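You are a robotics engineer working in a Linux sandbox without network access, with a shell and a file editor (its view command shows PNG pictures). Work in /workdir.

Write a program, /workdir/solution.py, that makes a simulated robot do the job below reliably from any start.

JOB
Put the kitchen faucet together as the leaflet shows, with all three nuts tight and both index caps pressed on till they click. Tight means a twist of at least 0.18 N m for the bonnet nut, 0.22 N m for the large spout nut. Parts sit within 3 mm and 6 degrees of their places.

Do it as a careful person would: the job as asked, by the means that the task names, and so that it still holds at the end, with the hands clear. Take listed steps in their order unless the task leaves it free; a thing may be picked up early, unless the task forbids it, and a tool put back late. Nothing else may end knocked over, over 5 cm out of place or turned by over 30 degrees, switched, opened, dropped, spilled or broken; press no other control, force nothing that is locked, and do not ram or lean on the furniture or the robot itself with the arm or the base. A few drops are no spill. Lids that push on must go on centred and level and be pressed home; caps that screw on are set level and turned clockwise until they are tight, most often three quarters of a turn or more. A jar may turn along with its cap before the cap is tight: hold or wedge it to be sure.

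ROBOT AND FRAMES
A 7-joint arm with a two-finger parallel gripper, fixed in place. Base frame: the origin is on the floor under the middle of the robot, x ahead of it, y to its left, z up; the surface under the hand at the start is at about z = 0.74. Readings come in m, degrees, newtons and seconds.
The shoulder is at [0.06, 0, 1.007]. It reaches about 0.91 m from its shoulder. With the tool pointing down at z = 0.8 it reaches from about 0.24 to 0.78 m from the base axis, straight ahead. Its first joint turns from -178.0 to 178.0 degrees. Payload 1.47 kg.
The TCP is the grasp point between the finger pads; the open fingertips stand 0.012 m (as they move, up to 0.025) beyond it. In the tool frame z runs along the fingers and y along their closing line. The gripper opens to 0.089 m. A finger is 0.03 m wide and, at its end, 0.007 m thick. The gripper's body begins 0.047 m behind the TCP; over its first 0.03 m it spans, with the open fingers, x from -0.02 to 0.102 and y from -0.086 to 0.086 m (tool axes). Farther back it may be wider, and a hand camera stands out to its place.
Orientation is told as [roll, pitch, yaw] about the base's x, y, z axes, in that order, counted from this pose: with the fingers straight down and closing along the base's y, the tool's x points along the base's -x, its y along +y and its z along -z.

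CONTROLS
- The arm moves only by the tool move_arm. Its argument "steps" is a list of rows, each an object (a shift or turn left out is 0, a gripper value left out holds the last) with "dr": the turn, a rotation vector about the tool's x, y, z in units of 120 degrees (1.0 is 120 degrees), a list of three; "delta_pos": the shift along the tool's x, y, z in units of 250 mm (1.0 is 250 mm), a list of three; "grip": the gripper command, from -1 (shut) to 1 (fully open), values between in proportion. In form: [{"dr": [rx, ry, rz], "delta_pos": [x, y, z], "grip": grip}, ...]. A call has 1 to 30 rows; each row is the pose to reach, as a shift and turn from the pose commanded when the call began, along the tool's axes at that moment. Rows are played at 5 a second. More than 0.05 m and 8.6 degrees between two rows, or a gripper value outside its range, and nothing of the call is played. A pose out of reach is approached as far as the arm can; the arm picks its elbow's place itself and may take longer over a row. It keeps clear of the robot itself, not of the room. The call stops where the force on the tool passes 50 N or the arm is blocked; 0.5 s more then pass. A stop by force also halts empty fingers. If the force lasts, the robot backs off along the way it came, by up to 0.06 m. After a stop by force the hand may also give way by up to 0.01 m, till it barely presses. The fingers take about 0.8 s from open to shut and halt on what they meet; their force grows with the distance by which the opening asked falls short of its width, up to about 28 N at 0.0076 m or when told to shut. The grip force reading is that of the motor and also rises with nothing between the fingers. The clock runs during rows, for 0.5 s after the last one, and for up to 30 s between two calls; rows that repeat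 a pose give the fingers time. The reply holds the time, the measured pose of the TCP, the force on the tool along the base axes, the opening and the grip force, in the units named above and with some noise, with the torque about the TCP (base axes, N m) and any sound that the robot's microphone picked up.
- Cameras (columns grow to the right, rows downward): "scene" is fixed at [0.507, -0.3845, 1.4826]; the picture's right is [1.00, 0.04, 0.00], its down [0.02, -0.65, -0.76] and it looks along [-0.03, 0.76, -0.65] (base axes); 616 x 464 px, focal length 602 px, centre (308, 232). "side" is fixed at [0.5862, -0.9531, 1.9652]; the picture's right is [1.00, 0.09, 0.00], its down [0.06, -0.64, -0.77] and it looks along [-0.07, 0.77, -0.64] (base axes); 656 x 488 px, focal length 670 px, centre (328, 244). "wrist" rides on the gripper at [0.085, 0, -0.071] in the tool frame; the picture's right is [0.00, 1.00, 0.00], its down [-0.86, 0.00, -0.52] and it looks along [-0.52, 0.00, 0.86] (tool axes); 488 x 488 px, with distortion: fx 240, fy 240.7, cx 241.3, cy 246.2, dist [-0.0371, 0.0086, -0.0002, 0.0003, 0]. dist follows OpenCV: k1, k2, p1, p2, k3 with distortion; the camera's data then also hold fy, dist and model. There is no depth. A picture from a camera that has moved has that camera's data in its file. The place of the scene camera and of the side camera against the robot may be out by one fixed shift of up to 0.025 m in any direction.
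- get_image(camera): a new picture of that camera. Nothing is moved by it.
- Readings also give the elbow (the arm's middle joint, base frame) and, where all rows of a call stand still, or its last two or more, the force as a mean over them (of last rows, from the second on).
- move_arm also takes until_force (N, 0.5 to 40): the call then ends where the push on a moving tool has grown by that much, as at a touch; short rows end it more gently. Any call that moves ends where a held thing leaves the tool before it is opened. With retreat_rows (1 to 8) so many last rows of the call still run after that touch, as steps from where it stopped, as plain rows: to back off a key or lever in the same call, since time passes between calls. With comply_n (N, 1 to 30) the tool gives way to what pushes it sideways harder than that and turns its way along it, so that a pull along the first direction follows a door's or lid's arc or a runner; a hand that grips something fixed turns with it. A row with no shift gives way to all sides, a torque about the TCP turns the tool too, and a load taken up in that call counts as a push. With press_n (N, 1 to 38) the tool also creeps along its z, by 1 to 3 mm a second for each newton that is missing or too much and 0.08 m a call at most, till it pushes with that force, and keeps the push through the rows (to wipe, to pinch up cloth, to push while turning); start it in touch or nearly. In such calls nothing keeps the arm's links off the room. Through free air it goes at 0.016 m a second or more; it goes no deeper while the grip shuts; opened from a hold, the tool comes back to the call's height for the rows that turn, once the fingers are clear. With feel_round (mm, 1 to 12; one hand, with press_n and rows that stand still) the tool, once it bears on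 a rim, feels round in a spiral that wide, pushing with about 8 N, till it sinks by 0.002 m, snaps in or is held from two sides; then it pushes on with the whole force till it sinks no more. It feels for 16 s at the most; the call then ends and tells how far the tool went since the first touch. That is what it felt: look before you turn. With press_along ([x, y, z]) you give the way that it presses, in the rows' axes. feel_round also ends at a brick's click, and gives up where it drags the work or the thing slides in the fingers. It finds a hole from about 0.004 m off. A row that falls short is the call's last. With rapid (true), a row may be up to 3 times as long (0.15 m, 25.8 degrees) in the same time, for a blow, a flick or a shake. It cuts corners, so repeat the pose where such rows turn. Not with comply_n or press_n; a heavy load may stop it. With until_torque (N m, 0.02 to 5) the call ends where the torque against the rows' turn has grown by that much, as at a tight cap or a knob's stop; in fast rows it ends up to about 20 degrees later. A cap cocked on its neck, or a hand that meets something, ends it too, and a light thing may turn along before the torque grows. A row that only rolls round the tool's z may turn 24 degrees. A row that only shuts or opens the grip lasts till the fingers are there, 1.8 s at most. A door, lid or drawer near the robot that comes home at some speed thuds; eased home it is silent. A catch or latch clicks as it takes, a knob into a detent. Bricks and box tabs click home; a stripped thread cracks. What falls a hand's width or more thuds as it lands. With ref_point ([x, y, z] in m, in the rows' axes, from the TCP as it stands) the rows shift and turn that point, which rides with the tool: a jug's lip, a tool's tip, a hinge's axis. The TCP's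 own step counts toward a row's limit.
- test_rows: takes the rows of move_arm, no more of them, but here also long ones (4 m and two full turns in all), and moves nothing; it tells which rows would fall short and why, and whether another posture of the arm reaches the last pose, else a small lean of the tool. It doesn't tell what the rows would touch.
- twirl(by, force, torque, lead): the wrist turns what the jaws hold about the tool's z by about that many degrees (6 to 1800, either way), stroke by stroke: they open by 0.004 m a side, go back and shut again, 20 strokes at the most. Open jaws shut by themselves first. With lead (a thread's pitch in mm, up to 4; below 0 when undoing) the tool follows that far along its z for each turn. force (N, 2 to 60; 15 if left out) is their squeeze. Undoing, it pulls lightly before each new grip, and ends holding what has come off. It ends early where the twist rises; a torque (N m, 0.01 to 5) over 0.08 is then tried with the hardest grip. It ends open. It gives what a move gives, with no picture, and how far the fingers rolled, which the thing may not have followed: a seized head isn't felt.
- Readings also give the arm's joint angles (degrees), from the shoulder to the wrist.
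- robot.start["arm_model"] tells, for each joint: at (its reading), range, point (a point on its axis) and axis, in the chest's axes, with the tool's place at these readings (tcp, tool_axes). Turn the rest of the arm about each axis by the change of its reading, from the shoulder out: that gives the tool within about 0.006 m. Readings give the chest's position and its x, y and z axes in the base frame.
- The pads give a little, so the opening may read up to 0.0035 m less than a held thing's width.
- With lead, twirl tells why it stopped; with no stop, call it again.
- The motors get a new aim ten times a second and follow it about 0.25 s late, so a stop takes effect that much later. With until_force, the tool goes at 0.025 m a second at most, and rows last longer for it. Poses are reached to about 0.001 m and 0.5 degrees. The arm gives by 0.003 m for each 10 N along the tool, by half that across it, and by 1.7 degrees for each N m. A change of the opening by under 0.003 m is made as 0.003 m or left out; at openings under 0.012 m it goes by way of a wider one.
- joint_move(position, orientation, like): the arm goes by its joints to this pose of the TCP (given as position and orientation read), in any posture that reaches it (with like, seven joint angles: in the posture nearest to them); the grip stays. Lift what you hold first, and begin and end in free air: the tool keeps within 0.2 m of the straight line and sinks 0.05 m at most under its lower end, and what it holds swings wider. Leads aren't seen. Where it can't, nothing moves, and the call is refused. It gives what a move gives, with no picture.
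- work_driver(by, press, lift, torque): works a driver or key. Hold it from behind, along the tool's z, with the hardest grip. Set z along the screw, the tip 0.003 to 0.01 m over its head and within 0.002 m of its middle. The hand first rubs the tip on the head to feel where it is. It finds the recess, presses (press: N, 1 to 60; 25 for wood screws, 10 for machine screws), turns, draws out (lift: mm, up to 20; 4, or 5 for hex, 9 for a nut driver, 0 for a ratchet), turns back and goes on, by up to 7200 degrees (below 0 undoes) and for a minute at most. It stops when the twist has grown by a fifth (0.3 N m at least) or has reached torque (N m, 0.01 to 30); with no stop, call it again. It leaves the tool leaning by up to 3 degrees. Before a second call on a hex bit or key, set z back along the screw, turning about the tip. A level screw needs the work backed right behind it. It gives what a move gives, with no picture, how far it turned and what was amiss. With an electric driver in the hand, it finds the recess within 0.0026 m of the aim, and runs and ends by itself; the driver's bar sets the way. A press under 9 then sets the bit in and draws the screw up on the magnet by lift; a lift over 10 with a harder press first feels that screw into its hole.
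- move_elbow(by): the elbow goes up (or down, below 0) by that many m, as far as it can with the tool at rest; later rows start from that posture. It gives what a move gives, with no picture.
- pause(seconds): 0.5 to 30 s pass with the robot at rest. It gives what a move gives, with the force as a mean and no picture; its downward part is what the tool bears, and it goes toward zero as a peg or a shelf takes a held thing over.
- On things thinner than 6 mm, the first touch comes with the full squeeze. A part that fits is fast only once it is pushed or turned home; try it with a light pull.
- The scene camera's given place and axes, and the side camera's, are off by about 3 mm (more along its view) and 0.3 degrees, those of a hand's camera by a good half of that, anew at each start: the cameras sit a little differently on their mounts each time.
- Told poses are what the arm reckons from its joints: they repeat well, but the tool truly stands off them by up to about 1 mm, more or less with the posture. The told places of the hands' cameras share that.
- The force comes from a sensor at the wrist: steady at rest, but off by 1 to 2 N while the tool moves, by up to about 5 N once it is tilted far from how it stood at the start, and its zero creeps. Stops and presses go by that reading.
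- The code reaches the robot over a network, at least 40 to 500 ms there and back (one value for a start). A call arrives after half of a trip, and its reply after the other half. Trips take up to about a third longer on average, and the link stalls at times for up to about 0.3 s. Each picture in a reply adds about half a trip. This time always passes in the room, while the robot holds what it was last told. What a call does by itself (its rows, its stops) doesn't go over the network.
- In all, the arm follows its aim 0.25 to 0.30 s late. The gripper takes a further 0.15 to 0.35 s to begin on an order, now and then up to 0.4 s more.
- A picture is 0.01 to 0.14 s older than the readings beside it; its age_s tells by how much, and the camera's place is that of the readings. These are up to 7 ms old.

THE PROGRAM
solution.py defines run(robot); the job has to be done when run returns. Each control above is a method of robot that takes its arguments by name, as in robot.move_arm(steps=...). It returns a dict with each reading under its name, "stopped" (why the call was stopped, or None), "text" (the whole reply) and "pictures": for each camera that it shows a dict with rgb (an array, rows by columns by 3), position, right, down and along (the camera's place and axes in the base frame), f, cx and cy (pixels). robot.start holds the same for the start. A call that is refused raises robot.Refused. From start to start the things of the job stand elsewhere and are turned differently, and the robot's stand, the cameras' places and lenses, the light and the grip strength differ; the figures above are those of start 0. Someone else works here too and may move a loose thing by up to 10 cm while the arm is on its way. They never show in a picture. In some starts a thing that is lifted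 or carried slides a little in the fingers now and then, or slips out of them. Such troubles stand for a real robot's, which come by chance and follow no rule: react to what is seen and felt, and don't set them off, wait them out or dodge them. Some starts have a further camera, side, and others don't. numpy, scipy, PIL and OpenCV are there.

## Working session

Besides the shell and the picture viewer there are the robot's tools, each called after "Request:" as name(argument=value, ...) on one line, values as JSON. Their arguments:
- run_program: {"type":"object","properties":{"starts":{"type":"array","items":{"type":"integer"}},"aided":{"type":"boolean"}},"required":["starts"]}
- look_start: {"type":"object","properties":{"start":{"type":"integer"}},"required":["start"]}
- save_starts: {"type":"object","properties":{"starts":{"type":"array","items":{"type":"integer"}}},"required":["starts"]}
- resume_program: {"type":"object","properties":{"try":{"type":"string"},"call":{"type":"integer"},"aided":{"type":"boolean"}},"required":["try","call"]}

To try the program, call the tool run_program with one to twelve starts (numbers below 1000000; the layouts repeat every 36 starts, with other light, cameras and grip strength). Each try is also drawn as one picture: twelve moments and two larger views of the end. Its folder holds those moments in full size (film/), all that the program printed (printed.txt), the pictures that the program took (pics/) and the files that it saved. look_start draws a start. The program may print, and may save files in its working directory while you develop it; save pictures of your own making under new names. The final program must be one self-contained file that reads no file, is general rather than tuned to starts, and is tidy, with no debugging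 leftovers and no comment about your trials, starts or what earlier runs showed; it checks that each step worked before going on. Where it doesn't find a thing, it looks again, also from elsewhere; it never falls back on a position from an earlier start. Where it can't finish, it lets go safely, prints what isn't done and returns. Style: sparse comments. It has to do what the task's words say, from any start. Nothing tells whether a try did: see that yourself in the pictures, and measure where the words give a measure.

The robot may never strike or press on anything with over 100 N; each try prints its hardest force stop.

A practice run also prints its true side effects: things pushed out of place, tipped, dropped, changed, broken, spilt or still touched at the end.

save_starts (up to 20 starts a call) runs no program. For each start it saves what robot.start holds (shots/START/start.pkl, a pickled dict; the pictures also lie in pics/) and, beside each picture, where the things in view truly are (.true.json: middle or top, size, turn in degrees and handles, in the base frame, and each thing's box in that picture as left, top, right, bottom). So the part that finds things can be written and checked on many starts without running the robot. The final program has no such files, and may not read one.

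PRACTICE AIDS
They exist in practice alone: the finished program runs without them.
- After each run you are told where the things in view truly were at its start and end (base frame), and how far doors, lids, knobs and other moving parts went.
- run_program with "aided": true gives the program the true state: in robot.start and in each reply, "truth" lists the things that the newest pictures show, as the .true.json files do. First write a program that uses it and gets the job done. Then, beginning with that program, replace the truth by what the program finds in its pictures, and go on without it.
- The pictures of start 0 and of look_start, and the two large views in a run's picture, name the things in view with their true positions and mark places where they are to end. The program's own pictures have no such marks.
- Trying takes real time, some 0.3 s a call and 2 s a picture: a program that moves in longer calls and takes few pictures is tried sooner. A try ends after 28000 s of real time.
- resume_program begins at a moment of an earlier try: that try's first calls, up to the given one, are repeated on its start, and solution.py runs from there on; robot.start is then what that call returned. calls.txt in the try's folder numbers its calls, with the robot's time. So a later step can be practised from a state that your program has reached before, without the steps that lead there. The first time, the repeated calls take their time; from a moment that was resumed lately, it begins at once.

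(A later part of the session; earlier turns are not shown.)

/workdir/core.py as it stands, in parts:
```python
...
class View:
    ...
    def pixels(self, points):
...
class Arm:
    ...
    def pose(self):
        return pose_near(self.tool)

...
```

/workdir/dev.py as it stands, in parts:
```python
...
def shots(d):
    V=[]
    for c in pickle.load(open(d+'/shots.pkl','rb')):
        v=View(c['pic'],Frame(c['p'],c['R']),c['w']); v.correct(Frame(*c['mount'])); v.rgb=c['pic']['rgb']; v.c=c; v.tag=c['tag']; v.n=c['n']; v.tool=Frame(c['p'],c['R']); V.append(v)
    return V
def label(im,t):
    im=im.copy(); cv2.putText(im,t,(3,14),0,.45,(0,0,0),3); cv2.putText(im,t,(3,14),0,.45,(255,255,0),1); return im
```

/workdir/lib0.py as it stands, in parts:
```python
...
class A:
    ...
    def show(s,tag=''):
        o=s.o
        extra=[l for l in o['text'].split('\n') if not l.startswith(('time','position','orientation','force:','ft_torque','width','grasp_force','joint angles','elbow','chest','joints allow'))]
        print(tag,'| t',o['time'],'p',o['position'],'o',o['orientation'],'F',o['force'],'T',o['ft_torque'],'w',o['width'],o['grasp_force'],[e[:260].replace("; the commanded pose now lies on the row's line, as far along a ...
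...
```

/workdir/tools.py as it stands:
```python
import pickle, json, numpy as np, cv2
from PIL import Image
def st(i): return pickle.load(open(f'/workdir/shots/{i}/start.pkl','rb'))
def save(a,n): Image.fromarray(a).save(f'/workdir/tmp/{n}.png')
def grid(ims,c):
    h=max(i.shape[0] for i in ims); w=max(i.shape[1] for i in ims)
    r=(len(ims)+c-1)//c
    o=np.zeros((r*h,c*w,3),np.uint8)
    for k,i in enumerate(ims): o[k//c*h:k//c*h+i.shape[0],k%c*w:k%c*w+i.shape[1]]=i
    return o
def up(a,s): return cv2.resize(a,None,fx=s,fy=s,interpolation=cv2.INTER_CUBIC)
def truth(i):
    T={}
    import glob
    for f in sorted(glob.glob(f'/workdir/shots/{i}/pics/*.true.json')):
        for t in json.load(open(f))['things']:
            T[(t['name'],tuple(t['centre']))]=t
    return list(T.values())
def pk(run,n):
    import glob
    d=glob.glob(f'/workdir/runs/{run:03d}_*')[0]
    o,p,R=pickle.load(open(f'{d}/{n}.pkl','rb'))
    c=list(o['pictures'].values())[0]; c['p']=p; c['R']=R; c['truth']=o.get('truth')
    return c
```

Request:
run_program(starts=[37,40,41,44,47,54,70,71], aided=true)

```text
start 37: the program ran to its end; ended at 3704 s after 1676 calls; force stops 0; side effects: none; picture: runs/018_start37/film.png
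truly, at the start (base frame, m): hot cartridge middle [0.466, 0.271, 0.777], turned -68.0 degrees; faucet knob middle [0.298, 0.344, 0.752], turned -9.0 degrees; cold cartridge middle [0.389, 0.502, 0.777], turned 16.0 degrees; faucet knob middle [0.781, 0.142, 0.752], turned 36.0 degrees; spout bushing middle [0.592, 0.13, 0.756], turned 126.0 degrees; gooseneck spout middle [0.78, 0.031, 0.852], turned -45.0 degrees; bonnet nut middle [0.379, 0.241, 0.752], turned -163.0 degrees; hot index cap middle [0.502, 0.467, 0.747], turned 162.0 degrees; bonnet nut middle [0.614, 0.016, 0.752], turned 152.0 degrees; cold index cap middle [0.66, 0.093, 0.747], turned 29.0 degrees; large spout nut middle [0.508, 0.09, 0.751], turned 9.0 degrees
truly, at the end (base frame, m): hot cartridge middle [0.54, 0.329, 0.831], turned -71.0 degrees; faucet knob middle [0.54, 0.33, 0.845], turned 102.0 degrees; cold cartridge middle [0.683, 0.186, 0.831], turned -21.0 degrees; faucet knob middle [0.544, 0.093, 0.762], turned 41.0 degrees; spout bushing middle [0.611, 0.258, 0.812], turned 143.0 degrees; gooseneck spout middle [0.78, 0.031, 0.852], turned -45.0 degrees; bonnet nut middle [0.54, 0.33, 0.821], turned 173.0 degrees; hot index cap middle [0.502, 0.467, 0.747], turned 162.0 degrees; bonnet nut middle [0.684, 0.186, 0.821], turned 155.0 degrees; cold index cap middle [0.66, 0.093, 0.747], turned 29.0 degrees; large spout nut middle [0.612, 0.258, 0.82], turned -5.0 degrees; faucet leaflet middle [0.777, 0.347, 0.873], turned -44.0 degrees
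truly, parts that move: vise jaw slides from 0 (shut) to 33 (open) mm: 0 at the start, 0 to 0 on the way, 0 at the end; vise crank turns from 0 (shut) to 1980 (open) degrees: 0 at the start, 0 to 0 on the way, 0 at the end
Trouble: row 1 steps farther than a row can; nothing moved.
Trouble: the bonnet nut does not get tight [#466 tighten].
Trouble: the bonnet nut does not get tight [#705 tighten].
Trouble: the bonnet nut does not get tight [#871 tighten].
Trouble: the bonnet nut does not get tight [#1039 tighten].
Trouble: the large nut does not get tight [#1277 tighten].
Trouble: the knob is not where it was [#1452 spot_again].
Trouble: the knob is not where it was [#1494 spot_again].
Trouble: the knob is not where it was [#1541 spot_again].
Trouble: the knob was not found [#1558 assemble].
Trouble: the knob is not where it was [#1578 spot_again].
Trouble: the knob was not found [#1597 assemble].
Trouble: the knob was not found [#1614 assemble].
Trouble: the knob is not where it was [#1634 spot_again].
Trouble: the knob is not where it was [#1656 spot_again].
Trouble: the knob was not found [#1675 assemble].
Stopped: too many tries [('knob', 'cold'), ('hot cap', 'hot')]
calls 1675 time 3703 cpu 76 pics 166

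start 40: the program ran to its end; ended at 2193 s after 1189 calls; force stops 0; side effects: none; picture: runs/018_start40/film.png
truly, at the start (base frame, m): hot cartridge middle [0.203, 0.49, 0.777], turned 58.0 degrees; faucet knob middle [0.205, 0.354, 0.752], turned -60.0 degrees; cold cartridge middle [0.208, 0.642, 0.778], turned -28.0 degrees; faucet knob middle [0.42, 0.17, 0.752], turned 52.0 degrees; spout bushing middle [0.102, 0.434, 0.756], turned -19.0 degrees; gooseneck spout middle [0.568, 0.172, 0.852], turned -45.0 degrees; bonnet nut middle [0.299, 0.286, 0.752], turned 125.0 degrees; hot index cap middle [0.35, 0.23, 0.747], turned -82.0 degrees; bonnet nut middle [0.441, 0.077, 0.752], turned -161.0 degrees; cold index cap middle [0.36, 0.324, 0.747], turned 126.0 degrees; large spout nut middle [0.424, 0.277, 0.751], turned -69.0 degrees
truly, at the end (base frame, m): hot cartridge middle [0.328, 0.471, 0.831], turned 43.0 degrees; faucet knob middle [0.182, 0.437, 0.762], turned 45.0 degrees; cold cartridge middle [0.471, 0.327, 0.831], turned -70.0 degrees; faucet knob middle [0.18, 0.434, 0.807], turned 44.0 degrees; spout bushing middle [0.399, 0.399, 0.812], turned -56.0 degrees; gooseneck spout middle [0.568, 0.172, 0.852], turned -45.0 degrees; bonnet nut middle [0.328, 0.471, 0.821], turned 138.0 degrees; hot index cap middle [0.35, 0.23, 0.747], turned -82.0 degrees; bonnet nut middle [0.471, 0.328, 0.821], turned -123.0 degrees; cold index cap middle [0.36, 0.324, 0.747], turned 126.0 degrees; large spout nut middle [0.4, 0.399, 0.82], turned -44.0 degrees; faucet leaflet middle [0.478, 0.553, 0.873], turned -43.0 degrees
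truly, parts that move: vise jaw slides from 0 (shut) to 33 (open) mm: 0 at the start, 0 to 0 on the way, 0 at the end; vise crank turns from 0 (shut) to 1980 (open) degrees: 0 at the start, 0 to 0 on the way, 0 at the end
Trouble: the bonnet nut does not get tight [#275 tighten].
Trouble: row 1 steps farther than a row can; nothing moved.
Trouble: row 1 steps farther than a row can; nothing moved.
Trouble: row 1 steps farther than a row can; nothing moved.
Trouble: the knob is not where it was [#1013 spot_again].
Trouble: the knob is not where it was [#1033 spot_again].
Trouble: the knob is not where it was [#1056 spot_again].
Trouble: the knob is not where it was [#1079 spot_again].
Trouble: the knob is not where it was [#1101 spot_again].
Trouble: the knob is not where it was [#1124 spot_again].
Trouble: the knob is not where it was [#1167 spot_again].
Trouble: the knob was not found [#1186 assemble].
Stopped: too many tries [('knob', 'hot'), ('knob', 'cold')]
calls 1186 time 2192 cpu 79 pics 130

start 41: the program ran to its end; ended at 2804 s after 1483 calls; force stops 0; side effects: none; picture: runs/018_start41/film.png
truly, at the start (base frame, m): hot cartridge middle [0.424, 0.335, 0.777], turned 155.0 degrees; faucet knob middle [0.45, 0.121, 0.752], turned 178.0 degrees; cold cartridge middle [0.327, 0.45, 0.777], turned 177.0 degrees; faucet knob middle [0.724, 0.008, 0.752], turned -10.0 degrees; spout bushing middle [0.404, 0.266, 0.756], turned -18.0 degrees; gooseneck spout middle [0.78, -0.04, 0.852], turned -45.0 degrees; bonnet nut middle [0.454, 0.23, 0.752], turned 45.0 degrees; hot index cap middle [0.556, 0.075, 0.747], turned 154.0 degrees; bonnet nut middle [0.505, 0.018, 0.752], turned 62.0 degrees; cold index cap middle [0.895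, 0.031, 0.747], turned 153.0 degrees; large spout nut middle [0.637, -0.078, 0.751], turned -176.0 degrees
truly, at the end (base frame, m): hot cartridge middle [0.54, 0.259, 0.831], turned 136.0 degrees; faucet knob middle [0.578, -0.015, 0.762], turned 28.0 degrees; cold cartridge middle [0.683, 0.115, 0.831], turned 130.0 degrees; faucet knob middle [0.54, 0.259, 0.845], turned 42.0 degrees; spout bushing middle [0.611, 0.187, 0.812], turned -7.0 degrees; gooseneck spout middle [0.78, -0.04, 0.852], turned -45.0 degrees; bonnet nut middle [0.54, 0.259, 0.821], turned -15.0 degrees; hot index cap middle [0.556, 0.075, 0.747], turned 154.0 degrees; bonnet nut middle [0.684, 0.115, 0.821], turned 28.0 degrees; cold index cap middle [0.895, 0.031, 0.747], turned 153.0 degrees; large spout nut middle [0.612, 0.187, 0.82], turned -132.0 degrees; faucet leaflet middle [0.737, 0.313, 0.873], turned -45.0 degrees
truly, parts that move: vise jaw slides from 0 (shut) to 33 (open) mm: 0 at the start, 0 to 0 on the way, 0 at the end; vise crank turns from 0 (shut) to 1980 (open) degrees: 0 at the start, 0 to 0 on the way, 0 at the end
Trouble: the bonnet nut was not gripped properly [#121 pick].
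Trouble: the bonnet nut was not gripped properly [#149 pick].
Trouble: the bonnet nut was not gripped properly [#179 pick].
Trouble: the bonnet nut was not gripped properly [#209 pick].
Trouble: row 1 steps farther than a row can; nothing moved.
Trouble: row 1 steps farther than a row can; nothing moved.
Trouble: the bonnet nut does not get tight [#744 tighten].
Trouble: row 1 steps farther than a row can; nothing moved.
Trouble: row 1 steps farther than a row can; nothing moved.
Trouble: the knob is not where it was [#1250 spot_again].
Trouble: the knob is not where it was [#1273 spot_again].
Trouble: the knob was not found [#1327 assemble].
Trouble: the knob is not where it was [#1347 spot_again].
Trouble: the knob is not where it was [#1369 spot_again].
Trouble: the knob is not where it was [#1391 spot_again].
Trouble: the knob is not where it was [#1413 spot_again].
Trouble: the knob is not where it was [#1435 spot_again].
Trouble: the knob is not where it was [#1457 spot_again].
Trouble: the knob is not where it was [#1479 spot_again].
Stopped: too many tries [('knob', 'cold'), ('hot cap', 'hot')]
calls 1479 time 2804 cpu 142 pics 195

start 44: the program ran to its end; ended at 2662 s after 1213 calls; force stops 0; side effects: none; picture: runs/018_start44/film.png
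truly, at the start (base frame, m): hot cartridge middle [0.36, 0.414, 0.777], turned 145.0 degrees; faucet knob middle [0.42, 0.315, 0.752], turned 125.0 degrees; cold cartridge middle [0.298, 0.385, 0.777], turned -104.0 degrees; faucet knob middle [0.529, 0.153, 0.752], turned -26.0 degrees; spout bushing middle [0.388, 0.246, 0.756], turned -126.0 degrees; gooseneck spout middle [0.745, 0.137, 0.852], turned -45.0 degrees; bonnet nut middle [0.247, 0.476, 0.752], turned 152.0 degrees; bonnet nut middle [0.777, 0.028, 0.752], turned -16.0 degrees; cold index cap middle [0.55, 0.222, 0.747], turned 98.0 degrees; large spout nut middle [0.619, 0.172, 0.751], turned -125.0 degrees
truly, at the end (base frame, m): hot cartridge middle [0.505, 0.436, 0.831], turned 133.0 degrees; faucet knob middle [0.504, 0.436, 0.845], turned 124.0 degrees; cold cartridge middle [0.648, 0.292, 0.831], turned -128.0 degrees; faucet knob middle [0.648, 0.292, 0.845], turned -13.0 degrees; spout bushing middle [0.576, 0.363, 0.812], turned -124.0 degrees; gooseneck spout middle [0.534, 0.323, 0.904], turned -47.0 degrees; bonnet nut middle [0.505, 0.436, 0.821], turned 119.0 degrees; hot index cap middle [0.505, 0.436, 0.865], turned -101.0 degrees; bonnet nut middle [0.648, 0.292, 0.821], turned -15.0 degrees; cold index cap middle [0.648, 0.292, 0.865], turned 120.0 degrees; large spout nut middle [0.576, 0.364, 0.82], turned -116.0 degrees
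truly, parts that move: vise jaw slides from 0 (shut) to 33 (open) mm: 0 at the start, 0 to 0 on the way, 0 at the end; vise crank turns from 0 (shut) to 1980 (open) degrees: 0 at the start, 0 to 0 on the way, 0 at the end
Trouble: the cold cartridge is not home [#105 press_home].
Trouble: the bonnet nut is not under the fingers [#163 still_there].
Trouble: the bonnet nut does not get tight [#547 tighten].
Trouble: the large nut does not get tight [#896 tighten].
calls 1213 time 2661 cpu 68 pics 95

start 47: the program ran to its end; ended at 2605 s after 1396 calls; force stops 0; side effects: none; picture: runs/018_start47/film.png
truly, at the start (base frame, m): hot cartridge middle [0.341, 0.465, 0.777], turned 72.0 degrees; faucet knob middle [0.192, 0.549, 0.752], turned 88.0 degrees; cold cartridge middle [0.435, 0.305, 0.777], turned 161.0 degrees; faucet knob middle [0.546, 0.233, 0.752], turned 102.0 degrees; spout bushing middle [0.504, 0.333, 0.756], turned 103.0 degrees; gooseneck spout middle [0.71, 0.172, 0.852], turned -45.0 degrees; bonnet nut middle [0.388, 0.356, 0.752], turned -121.0 degrees; hot index cap middle [0.39, 0.26, 0.747], turned -42.0 degrees; bonnet nut middle [0.638, 0.215, 0.752], turned -53.0 degrees; cold index cap middle [0.839, 0.238, 0.747], turned 75.0 degrees; large spout nut middle [0.618, 0.094, 0.751], turned -62.0 degrees; faucet leaflet middle [0.623, 0.55, 0.873], turned -43.0 degrees
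truly, at the end (base frame, m): hot cartridge middle [0.469, 0.472, 0.831], turned 62.0 degrees; faucet knob middle [0.612, 0.328, 0.845], turned 45.0 degrees; cold cartridge middle [0.613, 0.328, 0.831], turned 156.0 degrees; faucet knob middle [0.469, 0.471, 0.845], turned 126.0 degrees; spout bushing middle [0.541, 0.4, 0.812], turned 141.0 degrees; gooseneck spout middle [0.5, 0.357, 0.904], turned -44.0 degrees; bonnet nut middle [0.469, 0.471, 0.821], turned -113.0 degrees; hot index cap middle [0.469, 0.472, 0.865], turned -26.0 degrees; bonnet nut middle [0.613, 0.328, 0.821], turned -71.0 degrees; cold index cap middle [0.613, 0.328, 0.865], turned 155.0 degrees; large spout nut middle [0.541, 0.4, 0.82], turned -111.0 degrees
truly, parts that move: vise jaw slides from 0 (shut) to 33 (open) mm: 0 at the start, 0 to 0 on the way, 0 at the end; vise crank turns from 0 (shut) to 1980 (open) degrees: 0 at the start, 0 to 0 on the way, 0 at the end
Trouble: the bonnet nut does not get tight [#299 tighten].
Trouble: the bonnet nut does not get tight [#724 tighten].
Trouble: the bonnet nut does not get tight [#890 tighten].
Trouble: the large nut does not get tight [#1146 tighten].
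calls 1396 time 2605 cpu 49 pics 88

start 54: the program ran to its end; ended at 1796 s after 895 calls; force stops 0; side effects: none; picture: runs/018_start54/film.png
truly, at the start (base frame, m): hot cartridge middle [0.346, 0.471, 0.777], turned 1.0 degrees; faucet knob middle [0.441, 0.315, 0.752], turned -112.0 degrees; cold cartridge middle [0.492, 0.406, 0.777], turned 40.0 degrees; faucet knob middle [0.76, 0.093, 0.752], turned -43.0 degrees; spout bushing middle [0.553, 0.311, 0.756], turned 111.0 degrees; gooseneck spout middle [0.851, 0.101, 0.852], turned -45.0 degrees; bonnet nut middle [0.573, 0.488, 0.752], turned 91.0 degrees; hot index cap middle [0.586, 0.149, 0.747], turned 174.0 degrees; bonnet nut middle [0.535, 0.213, 0.752], turned -77.0 degrees; cold index cap middle [0.862, 0.015, 0.747], turned 165.0 degrees; large spout nut middle [0.62, 0.234, 0.751], turned -112.0 degrees
truly, at the end (base frame, m): hot cartridge middle [0.611, 0.4, 0.831], turned -20.0 degrees; faucet knob middle [0.439, 0.337, 0.762], turned -108.0 degrees; cold cartridge middle [0.754, 0.257, 0.831], turned 12.0 degrees; faucet knob middle [0.61, 0.4, 0.845], turned 70.0 degrees; spout bushing middle [0.682, 0.328, 0.812], turned 103.0 degrees; gooseneck spout middle [0.851, 0.101, 0.852], turned -45.0 degrees; bonnet nut middle [0.611, 0.401, 0.821], turned -9.0 degrees; hot index cap middle [0.586, 0.149, 0.747], turned 174.0 degrees; bonnet nut middle [0.754, 0.257, 0.821], turned -83.0 degrees; cold index cap middle [0.862, 0.015, 0.747], turned 165.0 degrees; large spout nut middle [0.682, 0.329, 0.82], turned -123.0 degrees; faucet leaflet middle [0.808, 0.454, 0.873], turned -45.0 degrees
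truly, parts that move: vise jaw slides from 0 (shut) to 33 (open) mm: 0 at the start, 0 to 0 on the way, 0 at the end
Trouble: the bonnet nut does not get tight [#277 tighten].
Trouble: the knob is not where it was [#653 spot_again].
Trouble: the knob is not where it was [#673 spot_again].
Trouble: the knob is not where it was [#695 spot_again].
Trouble: the knob is not where it was [#743 spot_again].
Trouble: the knob is not where it was [#763 spot_again].
Trouble: the knob is not where it was [#785 spot_again].
Trouble: the knob is not where it was [#807 spot_again].
Trouble: the knob is not where it was [#829 spot_again].
Trouble: the knob is not where it was [#851 spot_again].
Trouble: the knob is not where it was [#873 spot_again].
Trouble: the knob is not where it was [#895 spot_again].
Stopped: too many tries [('knob', 'cold'), ('hot cap', 'hot')]
calls 895 time 1795 cpu 60 pics 134

start 70: the program ran to its end; ended at 2444 s after 1097 calls; force stops 0; side effects: none; picture: runs/018_start70/film.png
truly, at the start (base frame, m): hot cartridge middle [0.346, 0.25, 0.777], turned 73.0 degrees; faucet knob middle [0.345, 0.517, 0.752], turned -76.0 degrees; cold cartridge middle [0.349, 0.361, 0.777], turned -150.0 degrees; faucet knob middle [0.545, 0.085, 0.752], turned -133.0 degrees; spout bushing middle [0.471, 0.223, 0.756], turned -64.0 degrees; gooseneck spout middle [0.78, 0.031, 0.852], turned -45.0 degrees; bonnet nut middle [0.47, 0.543, 0.752], turned -9.0 degrees; hot index cap middle [0.375, 0.31, 0.747], turned -96.0 degrees; bonnet nut middle [0.497, 0.156, 0.752], turned 24.0 degrees; large spout nut middle [0.76, 0.125, 0.751], turned 142.0 degrees
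truly, at the end (base frame, m): hot cartridge middle [0.54, 0.329, 0.831], turned 62.0 degrees; faucet knob middle [0.345, 0.517, 0.752], turned -76.0 degrees; cold cartridge middle [0.683, 0.186, 0.831], turned 168.0 degrees; faucet knob middle [0.545, 0.085, 0.752], turned -133.0 degrees; spout bushing middle [0.611, 0.258, 0.812], turned -50.0 degrees; gooseneck spout middle [0.78, 0.031, 0.852], turned -45.0 degrees; bonnet nut middle [0.684, 0.186, 0.821], turned -89.0 degrees; hot index cap middle [0.375, 0.31, 0.747], turned -96.0 degrees; bonnet nut middle [0.54, 0.33, 0.821], turned 53.0 degrees; cold index cap middle [0.62, 0.327, 0.747], turned -131.0 degrees; large spout nut middle [0.612, 0.258, 0.821], turned 84.0 degrees; faucet leaflet middle [0.737, 0.384, 0.873], turned -45.0 degrees
truly, parts that move: vise jaw slides from 0 (shut) to 33 (open) mm: 0 at the start, 0 to 0 on the way, 0 at the end; vise crank turns from 0 (shut) to 1980 (open) degrees: 0 at the start, 0 to 0 on the way, 0 at the end
Trouble: the bonnet nut does not get tight [#276 tighten].
Trouble: the bonnet nut does not get tight [#524 tighten].
Trouble: the bonnet nut does not get tight [#690 tighten].
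Trouble: the large nut did not go into its place [#797 sink].
Trouble: the large nut is not on its port [#982 tighten].
Trouble: the large nut is not where it was [#1005 spot_again].
Trouble: the large nut was not found [#1024 assemble].
Trouble: the large nut was not found [#1041 assemble].
Trouble: the large nut is not where it was [#1061 spot_again].
Trouble: the large nut was not found [#1080 assemble].
Trouble: the large nut was not found [#1097 assemble].
Stopped: too many tries [('large nut', 'middle'), ('knob', 'hot')]
calls 1097 time 2443 cpu 80 pics 113

start 71: the program ran to its end; ended at 1473 s after 781 calls; force stops 0; side effects: none; picture: runs/018_start71/film.png
truly, at the start (base frame, m): hot cartridge middle [0.514, 0.297, 0.777], turned -109.0 degrees; faucet knob middle [0.37, 0.308, 0.752], turned 31.0 degrees; cold cartridge middle [0.375, 0.561, 0.754], turned 32.0 degrees; faucet knob middle [0.514, 0.176, 0.752], turned 4.0 degrees; spout bushing middle [0.516, 0.57, 0.756], turned -169.0 degrees; gooseneck spout middle [0.816, 0.066, 0.852], turned -45.0 degrees; bonnet nut middle [0.453, 0.256, 0.752], turned 50.0 degrees; hot index cap middle [0.606, 0.21, 0.747], turned 22.0 degrees; bonnet nut middle [0.627, 0.1, 0.752], turned -38.0 degrees; cold index cap middle [0.69, 0.012, 0.747], turned -114.0 degrees; large spout nut middle [0.455, 0.351, 0.751], turned 70.0 degrees
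truly, at the end (base frame, m): hot cartridge middle [0.575, 0.365, 0.831], turned -111.0 degrees; faucet knob middle [0.575, 0.365, 0.845], turned 23.0 degrees; cold cartridge middle [0.719, 0.221, 0.831], turned -69.0 degrees; faucet knob middle [0.509, 0.2, 0.762], turned -125.0 degrees; spout bushing middle [0.646, 0.293, 0.812], turned 171.0 degrees; gooseneck spout middle [0.816, 0.066, 0.852], turned -45.0 degrees; bonnet nut middle [0.575, 0.365, 0.821], turned 52.0 degrees; hot index cap middle [0.606, 0.21, 0.747], turned 22.0 degrees; bonnet nut middle [0.719, 0.221, 0.821], turned -23.0 degrees; cold index cap middle [0.69, 0.012, 0.747], turned -114.0 degrees; large spout nut middle [0.647, 0.293, 0.82], turned 55.0 degrees; faucet leaflet middle [0.776, 0.406, 0.873], turned -44.0 degrees
truly, parts that move: vise jaw slides from 0 (shut) to 33 (open) mm: 0 at the start, 0 to 0 on the way, 0 at the end; vise crank turns from 0 (shut) to 1980 (open) degrees: 0 at the start, 0 to 0 on the way, 0 at the end
Trouble: the knob is not where it was [#604 spot_again].
Trouble: the knob was not found [#647 assemble].
Trouble: the knob is not where it was [#667 spot_again].
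Trouble: the knob was not found [#686 assemble].
Trouble: the knob was not found [#703 assemble].
Trouble: the knob is not where it was [#723 spot_again].
Trouble: the knob was not found [#742 assemble].
Trouble: the knob is not where it was [#762 spot_again].
Trouble: the knob was not found [#781 assemble].
Stopped: too many tries [('knob', 'cold'), ('hot cap', 'hot')]
calls 781 time 1472 cpu 59 pics 105
```

```bash
cd /workdir && cat > tq.py <<'E'
import re,sys
for d in sys.argv[1:]:
    rows=open(d+'/log.txt').read().splitlines(); on=False
    for r in rows:
        if '> tighten' in r: on=True; print('\n'+d[-7:],r.strip()[10:],end=' '); n=0; tight=False; continue
        if '> assemble' in r or '> recover' in r: on=False
        if not on: continue
        m=re.match(r'(\d+) (\w+) (\d+) (\{.*?\}) t\S+ \[(.*?)\] \[(.*?)\] F \[(.*?)\] T \[(.*?)\] w (\S+) (.*)',r)
        if not m: continue
        yaw=float(m[6].split()[2]); tz=float(m[8].split()[2])
        if 'until_torque' in m[4]:
            n+=1; tight=not m[10].startswith('None'); T=[]
            print('\n  STOP n=%d yaw%.0f w%s:'%(n,yaw,m[9][3:]) if tight else '%d'%(tz*100) if abs(tz)>.07 else '.',end=' ' if tight or abs(tz)>.07 else '')
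        elif tight and m[2]=='pause':
            T.append(tz)
            if len(T)==4: print('%d'%(sum(T)*25),end=' '); T=[]
E
python tq.py runs/018_start{37,47,70}; L=runs/018_start54/log.txt; n=$(grep -n 'does not get tight' $L | head -1 | cut -d: -f1); sed -n "$((n-9)),$((n))p" $L | cut -c1-200
```

```text
start37 bonnet nut #147 t300 ..........
  STOP n=11 yaw-95 w423: 4 4 3 4 .....................
start37 bonnet nut #317 t672 .................-8 .-10 .......-8 ........
start37 bonnet nut #485 t1073 ..
  STOP n=3 yaw-85 w368: 16 18 20 33 29 41 55 
start37 bonnet nut #556 t1197 ....................-13 .-11 .-10 .-10 .-11 .-12 .-14 .-14 .
start37 bonnet nut #722 t1595 ....................................
start37 bonnet nut #890 t1993 ....................................
start37 bonnet nut #1058 t2400 ...
  STOP n=4 yaw-105 w368: 15 23 27 25 41 49 
start37 large nut #1128 t2521 .....8 ...8 -8 9 -9 8 -10 9 -9 .-9 .-9 8 -9 8 -10 8 -8 8 -11 .-10 8 -11 8 -9 .
start37 large nut #1294 t2926 ................
  STOP n=17 yaw-98 w515: 3 4 6 4 ....
  STOP n=22 yaw-150 w449: 21 22 56 70 
start47 bonnet nut #129 t230 ..................
  STOP n=19 yaw-81 w369: 4 3 5 1 .................
start47 bonnet nut #316 t591 ........8 .......
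  STOP n=17 yaw-81 w369: 4 1 2 2 ..11 
  STOP n=21 yaw-74 w424: 1 4 6 2 
  STOP n=22 yaw-107 w421: 2 -3 -6 -4 
  STOP n=23 yaw-71 w369: -9 12 28 25 38 38 48 
start47 bonnet nut #533 t942 ...........
  STOP n=12 yaw-94 w369: 0 0 3 3 ...
  STOP n=16 yaw-95 w416: 3 4 6 3 ....................
start47 bonnet nut #741 t1329 ...8 .8 .11 ........8 .8 ................8 
start47 bonnet nut #909 t1683 .
  STOP n=2 yaw-90 w369: 6 23 23 39 40 50 
start47 large nut #976 t1793 ...8 ...8 .8 .9 ...8 .8 ..
  STOP n=21 yaw-90 w515: 6 4 5 4 .......8 ...8 ...
start47 large nut #1163 t2162 ...-9 .....9 ..
  STOP n=13 yaw-136 w447: 14 35 42 69 
start70 bonnet nut #127 t280 ...................................8 
start70 bonnet nut #293 t663 .....
  STOP n=6 yaw-87 w367: -3 16 12 10 32 46 
start70 bonnet nut #375 t821 ..............-9 ...-8 .-8 ...............
start70 bonnet nut #541 t1206 ....................................
start70 bonnet nut #709 t1609 ..
  STOP n=3 yaw-105 w367: -3 14 9 20 32 32 34 40 
start70 large nut #839 t1873 ..................-8 .-10 ...-9 .-8 .......269 move_arm 9 {} t589.0 [0.621  0.3999 0.8333] [  1.5   0.  -84.5] F [-5.   1.8  0.6] T [ 0.07  0.17 -0.04] w 0.058 None []
270 move_arm 1 {} t590.7 [0.6112 0.3985 0.8352] [ -0.2  -0.3 -83.8] F [-28.3 -10.9  11.2] T [-0.2   0.8   0.03] w 0.0367 None []
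271 move_arm 8 {'until_torque': 0.15} t593.3 [0.6115 0.4009 0.8339] [   0.    -0.5 -144.3] F [-28.  -10.1   6.4] T [-0.28  0.56  0.02] w 0.0367 None []
272 move_arm 1 {} t595.6 [0.6115 0.401  0.8339] [   0.    -0.5 -144.1] F [ 0.   0.1 -0.2] T [-0.02  0.03  0.  ] w 0.0572 None []
273 move_arm 9 {} t598.3 [0.6206 0.4029 0.8401] [  1.8   0.6 -84.3] F [-6.1  1.  -0.4] T [-0.02  0.18 -0.02] w 0.0583 None []
274 move_arm 1 {} t600.0 [0.6108 0.402  0.842 ] [  0.2   0.1 -84. ] F [-28.1  -9.4   9.9] T [-0.2   0.65 -0.07] w 0.0367 None []
275 move_arm 8 {'until_torque': 0.15} t602.5 [0.6139 0.4026 0.8404] [  -0.2    0.4 -143.9] F [-26.2  -8.2  11.8] T [-0.23  0.58 -0.01] w 0.0367 None []
276 move_arm 1 {} t605.0 [0.6139 0.4027 0.8404] [  -0.2    0.4 -143.8] F [ 0.1  0.2 -0.3] T [-0.04  0.05  0.  ] w 0.0572 None []
277 move_arm 9 {} t607.7 [0.6209 0.4001 0.8343] [  1.5   0.2 -84.6] F [-3.8  1.5  0.3] T [-0.01  0.13 -0.04] w 0.058 None []
    ! tighten the bonnet nut does not get tight
```

```bash
cd /workdir && python - <<'E'
from dev import *
out=[]
for d in ('runs/018_start37','runs/018_start41','runs/018_start54','runs/018_start71'):
    k=0; last=None
    for v in shots(d):
        if 'pick' not in v.tag: continue
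        for t in v.c['truth']:
            if t['name']=='faucet knob' and np.linalg.norm((v.tool.p-t['centre'])[:2])<.09 and t['centre'][2]<.78:
                key=(t['tilt']>45,v.tag,round(v.tool.R[0,0],1))
                if key==last or k>=6: continue
                last=key; k+=1
                u=v.pixels(np.array(t['centre'])).astype(int).clip(0,487); h=int(.036*240/np.linalg.norm(v.camera.p-t['centre']))
                im=np.clip((v.rgb/255.)**.6*255,0,255).astype('u1')
                out.append(label(cv2.resize(np.pad(im,((h,h),(h,h),(0,0)))[u[1]:u[1]+2*h,u[0]:u[0]+2*h],(240,240),interpolation=cv2.INTER_CUBIC),'%s %d t%d'%(d[-2:],v.n,t['tilt'])))
save(tile(out,6),'a')
E
```

```text
(no output)
```

View /workdir/tmp/a.png

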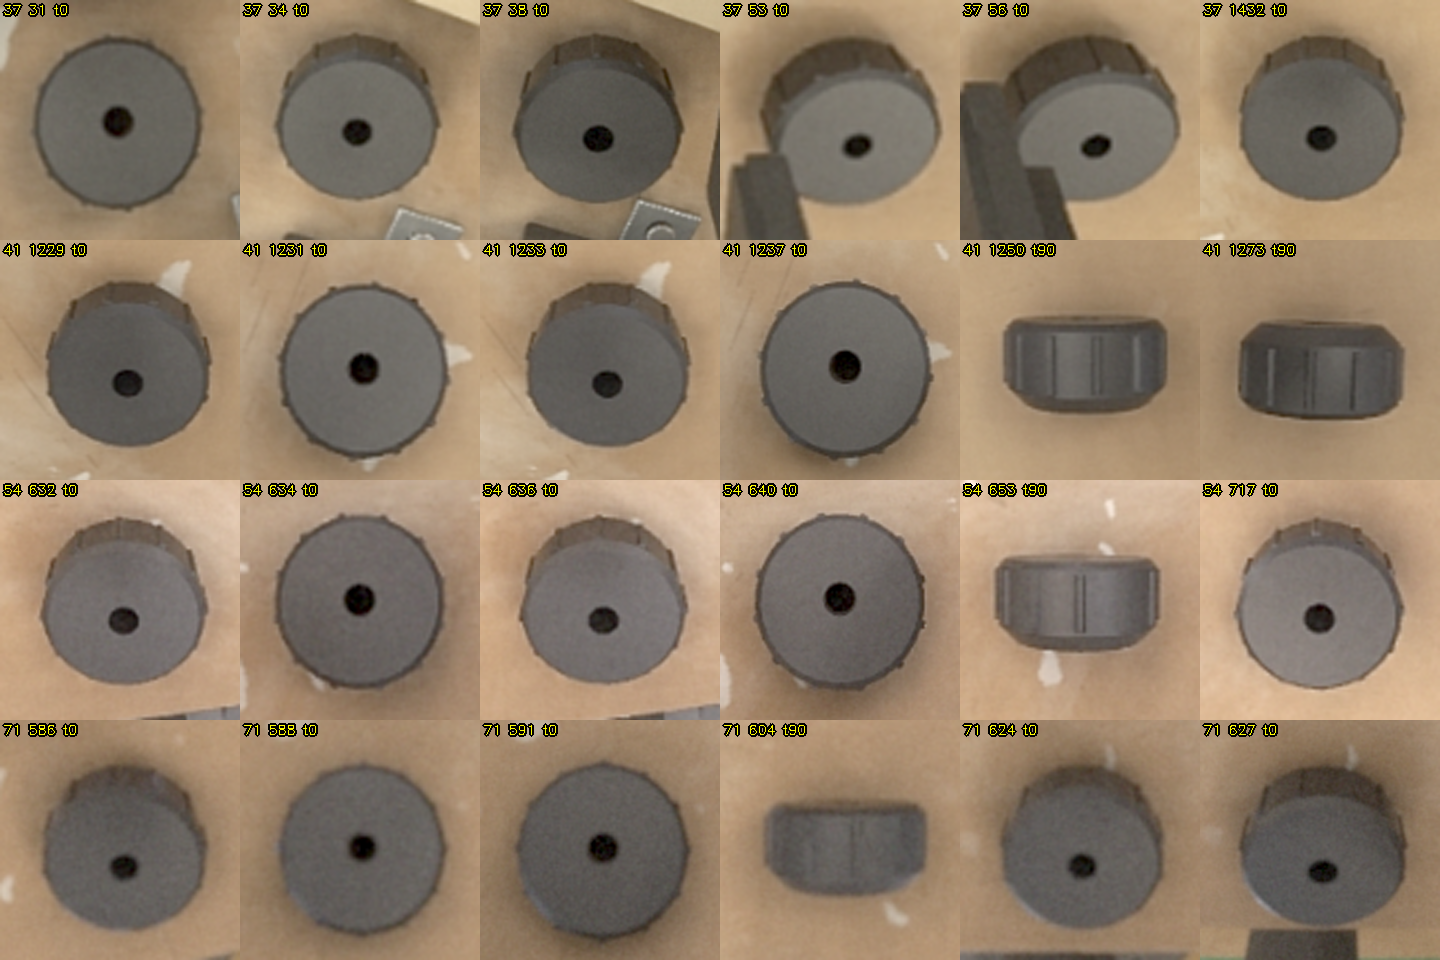

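```bash
cd /workdir && cat > ctx.sh <<'E'
#!/bin/bash
# ctx.sh run_start call before [after]
L=$(ls -d /workdir/runs/$1)/log.txt; n=$(grep -n "^$2 " $L | head -1 | cut -d: -f1)
sed -n "$((n-$3)),$((n+${4:-1}))p" $L | sed -E "s/ +/ /g; s/move_arm //; s/stopped in row [0-9]+: //; s/the force on the tool changed by as much as was asked.*/TOUCH/; s/; the commanded pose.*//; s/ None \[\]//; s/'//g" | cut -c1-190
E
chmod +x ctx.sh; ./ctx.sh 018_start41 121 12; ./ctx.sh 018_start44 105 22; ./ctx.sh 018_start70 797 13; ./ctx.sh 018_start44 163 8
cat > show.py <<'E'
from dev import *
# show.py run_start:call ...
ims=[]
for a in sys.argv[1:]:
    d,n=a.split(':'); V=shots('runs/'+d)
    for k in n.split(','):
        v=min(V,key=lambda v:abs(v.n-int(k))); ims.append(label(v.rgb,'%s %d %s'%(d[-3:],v.n,v.tag.split('/')[-1])))
        print(d,v.n,[(t['name'],t['centre'],t['yaw'],t['tilt']) for t in v.c['truth'] or [] if np.linalg.norm((v.tool.p-t['centre'])[:2])<.06])
save(tile(ims,3 if len(ims)!=4 else 2),'a')
E
python show.py 018_start41:114,116,119 018_start44:159,163 018_start70:787
```

```text
112 4 {} t225.8 [0.453 0.2281 0.8477] [ 0. 0.3 -120.3] F [-0.1 0.1 -0.1] T [ 0. -0.01 0. ] w 0.0612
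113 get_image {camera: wrist}
 > spot_again bonnet nut #113 t226
114 2 {} t230.7 [0.454 0.2291 0.8479] [ -0.1 -0.5 -120.5] F [-0.2 0.2 0.2] T [-0.02 -0.02 -0.01] w 0.0612
115 4 {until_force: 6} t233.6 [0.4541 0.2292 0.7975] [ -0.2 0.2 -120. ] F [-0.2 0.2 0. ] T [-0.02 -0.03 -0.01] w 0.0608
 > still_there bonnet nut #115 t234
116 get_image {camera: wrist}
117 3 {until_force: 5} t235.9 [0.4537 0.2288 0.7684] [ 0.3 -0.1 -119.9] F [-0.2 0.2 0.3] T [-0.01 -0.02 -0.01] w 0.0608
118 2 {} t237.0 [0.4538 0.2291 0.7672] [ -0.1 0.2 -120.4] F [-0.1 0.3 0.1] T [-0.04 -0.01 -0.01] w 0.0612
 > still_there bonnet nut #118 t237
119 get_image {camera: wrist}
120 1 {} t239.3 [0.4539 0.2291 0.7673] [ -0.1 0.2 -120.4] F [-0.4 0.3 0.2] T [-0.02 -0.03 -0.02] w 0.0412
121 1 {} t240.8 [0.4539 0.2291 0.7673] [ -0.1 0.2 -120.4] F [-0.5 0.2 0.2] T [-0.02 -0.07 -0.01] w 0.0612
 ! pick the bonnet nut was not gripped properly
87 3 {} t196.5 [0.6479 0.2903 0.8979] [ 0.4 0.3 -153.8] F [-0.2 -0.5 -0.4] T [ 0.07 -0.04 -0.01] w 0.008
 > look_at_load #87 t196
88 get_image {camera: wrist}
 > sink #88 t196
89 2 {until_force: 6} t198.4 [0.6478 0.2915 0.8869] [ -0.3 0.4 -153.8] F [-0.1 -0.7 -0.5] T [ 0.11 -0.01 0. ] w 0.008
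90 3 {until_force: 2.5} t200.0 [0.6482 0.2918 0.8797] [ -0.4 0.4 -153.8] F [-0.2 -0.2 0.3] T [ 0.06 -0.02 0. ] w 0.008 TOUCH
91 10 {press_n: 24, feel_round: 3} t217.5 [0.648 0.2917 0.8747] [ -0.3 0.6 -155.3] F [-0.7 -0.6 8.3] T [0.03 0. 0.05] w 0.008
92 14 {press_n: 24, comply_n: 1.5} t221.2 [0.6496 0.2931 0.8652] [ -0.1 1.7 -154.5] F [-0.3 0.1 21.4] T [ 0.05 -0.08 0. ] w 0.008
93 10 {press_n: 24, feel_round: 3} t238.3 [0.6488 0.2919 0.8616] [ -0.6 0.8 -154.8] F [-1.3 4.5 5.6] T [ 0.17 -0.02 -0.13] w 0.008
 > release #93 t238
94 8 {press_n: 1, comply_n: 1} t240.8 [0.6484 0.2921 0.8616] [ -0.2 0.9 -155.2] F [0.4 2.5 1.8] T [0.06 0.02 0.02] w 0.008
95 1 {} t242.3 [0.6482 0.2907 0.8612] [ 0.1 0.6 -155.2] F [ 0.4 -1.3 1.8] T [0.07 0. 0.01] w 0.0237
96 3 {} t244.0 [0.6482 0.2905 0.9082] [ 0.1 0.6 -155.1] F [-0.5 0.1 0.2] T [-0.01 -0.07 -0.01] w 0.0237
 > press_home cold cartridge #96 t244
97 1 {} t245.4 [0.6482 0.2904 0.9081] [ -0.2 1. -155.2] F [-0.5 -0.1 -0.2] T [ 0.02 -0.05 0. ] w 0.0
98 1 {} t246.5 [0.6485 0.2912 0.9226] [ 0.2 -0.3 -150.2] F [-0.6 -0.1 -0.3] T [ 0.03 -0.09 -0.01] w 0.0
99 3 {until_force: 6} t248.4 [0.6489 0.2922 0.9017] [ -0.1 0.1 -149.8] F [ 0. -0.7 -0.2] T [0.12 0.01 0. ] w 0.0
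100 2 {until_force: 3} t249.8 [0.6482 0.2915 0.8984] [ -0.1 0. -149.8] F [-0.2 -0.1 1.2] T [-0.02 0.01 0. ] w 0.0 TOUCH
101 12 {press_n: 16} t253.1 [0.6497 0.2933 0.8981] [ -0.2 0.7 -149.7] F [-4.6 -1.9 15.5] T [0. 0.07 0.02] w 0.0
102 12 {press_n: 26} t256.3 [0.6491 0.2942 0.8976] [ -0.2 1.1 -149.6] F [-10.6 -3.7 26.8] T [-0.04 0.22 0.03] w 0.0
103 12 {press_n: 38} t259.6 [0.6493 0.2944 0.8969] [ -0.2 1.3 -149.5] F [-16.8 -6.9 38.1] T [-0.11 0.31 0.08] w 0.0
104 6 {} t261.7 [0.6493 0.2944 0.8965] [ -0.2 1.3 -149.5] F [-18.3 -7.8 40.7] T [-0.1 0.34 0.09] w 0.0
105 3 {} t263.1 [0.6488 0.2911 0.8963] [ -0.2 -0.6 -150.1] F [0.6 1.6 6. ] T [ 0.16 -0.03 0. ] w 0.0
 ! press_home the cold cartridge is not home
784 2 {until_force: 6} t1730.3 [0.6116 0.257 0.8567] [ 0. -0.4 -155. ] F [ 0.5 1. -0.6] T [-0.11 0.08 -0.03] w 0.0447
785 2 {until_force: 2.5} t1732.0 [0.6122 0.2571 0.8481] [ -0.1 -0.5 -155. ] F [0.7 1. 0.3] T [-0.14 0.14 -0.03] w 0.0447 TOUCH
786 10 {press_n: 8, feel_round: 3} t1740.0 [0.6113 0.2577 0.8443] [ 0.2 -0.7 -155.1] F [1.2 1.3 0.4] T [-0.15 0.14 -0.02] w 0.0447 it sank and bears again, or is held from two sides
787 14 {press_n: 8, comply_n: 1.5} t1743.7 [0.6113 0.2577 0.8443] [ 0.2 -0.7 -155.1] F [0.8 1.3 7.4] T [-0.02 0.16 -0.02] w 0.0447
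788 10 {press_n: 8, feel_round: 3} t1749.9 [0.6111 0.2576 0.8441] [ 0.2 0. -155.7] F [0.6 0.4 0. ] T [-0.02 0.04 -0.02] w 0.0447 it sank and bears again, or is held from two sides
789 14 {press_n: 8, comply_n: 1.5} t1753.6 [0.6111 0.2576 0.8441] [ 0.2 0. -155.7] F [0.3 0.8 7.1] T [-0.09 0.06 -0.03] w 0.0447
790 5 {comply_n: 1.5} t1755.5 [0.6141 0.2587 0.8481] [ 0.1 -0.4 -155.7] F [ 1.3 1. -0.6] T [-0.14 0.19 -0.05] w 0.0447
791 2 {until_force: 6} t1757.0 [0.612 0.2568 0.8575] [ 0. 0. -154.9] F [ 0.9 0.8 -0.9] T [-0.11 0.11 -0.03] w 0.0447
792 3 {until_force: 2.5} t1758.6 [0.6124 0.2568 0.8479] [ 0. -0.1 -154.9] F [0.8 1. 0.5] T [-0.15 0.13 -0.03] w 0.0447 TOUCH
793 10 {press_n: 8, feel_round: 5} t1769.0 [0.6111 0.2576 0.8442] [ 0.2 -0.1 -155.4] F [1.3 0.8 0.9] T [-0.14 0.11 -0.03] w 0.0447 it sank and bears again, or is held from two sides
794 14 {press_n: 8, comply_n: 1.5} t1772.7 [0.6111 0.2576 0.8441] [ 0.3 -0.1 -155.4] F [0.9 1.2 7.5] T [-0.04 0.18 -0.05] w 0.0447
795 10 {press_n: 8, feel_round: 5} t1789.7 [0.6107 0.2578 0.8434] [ 0.7 0.8 -155.3] F [ 4.9 -3.1 5.2] T [-0.12 0.16 -0.03] w 0.0447
796 14 {press_n: 8, comply_n: 1.5} t1793.5 [0.6107 0.2577 0.8434] [ 0.7 0.8 -155. ] F [ 1. -0.6 7.4] T [-0.13 0.16 -0.06] w 0.0447
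797 5 {comply_n: 1.5} t1795.3 [0.6132 0.2592 0.848 ] [ 0.7 0.5 -155. ] F [-0.5 -1.2 -1. ] T [-0.15 0.2 -0.05] w 0.0447
 ! sink the large nut did not go into its place
157 1 {} t369.4 [0.5761 0.3624 0.8727] [ 0.1 0. -150.2] F [-0.2 -0.1 -0.2] T [ 0.03 -0.03 0. ] w 0.0612
158 5 {} t371.5 [0.5464 0.3375 0.8791] [ 0. 2. -122.3] F [-0.1 -0.6 -0.1] T [ 0.11 -0.01 -0.01] w 0.0612
159 9 {} t374.2 [0.247 0.4747 0.8478] [ 0. -0.1 -119. ] F [ 0.3 -0.5 -0.4] T [ 0.1 0.04 -0.01] w 0.0612
160 get_image {camera: wrist}
 > spot_again bonnet nut #160 t374
161 2 {} t376.2 [0.247 0.4747 0.848 ] [ -0.1 0.3 -117.9] F [ 0. -0.2 -0.3] T [ 0.05 -0.01 0.01] w 0.0612
162 4 {until_force: 6} t379.2 [0.2463 0.4754 0.7979] [ -0.1 -0.2 -117.9] F [-0.1 -0.3 0.1] T [ 0.06 -0.01 -0.01] w 0.0612
 > still_there bonnet nut #162 t379
163 get_image {camera: wrist}
 ! still_there the bonnet nut is not under the fingers
018_start41 113 [('bonnet nut', [0.454, 0.23, 0.752], 45.0, 0)]
018_start41 116 [('bonnet nut', [0.454, 0.23, 0.752], 45.0, 0)]
018_start41 119 [('bonnet nut', [0.454, 0.23, 0.752], 45.0, 0)]
018_start44 160 [('bonnet nut', [0.247, 0.476, 0.752], 152.0, 0)]
018_start44 163 [('bonnet nut', [0.252, 0.422, 0.752], 156.0, 0)]
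018_start70 783 [('spout bushing', [0.611, 0.258, 0.812], -61.0, 0), ('large spout nut', [0.613, 0.257, 0.849], 174.0, 1)]
```

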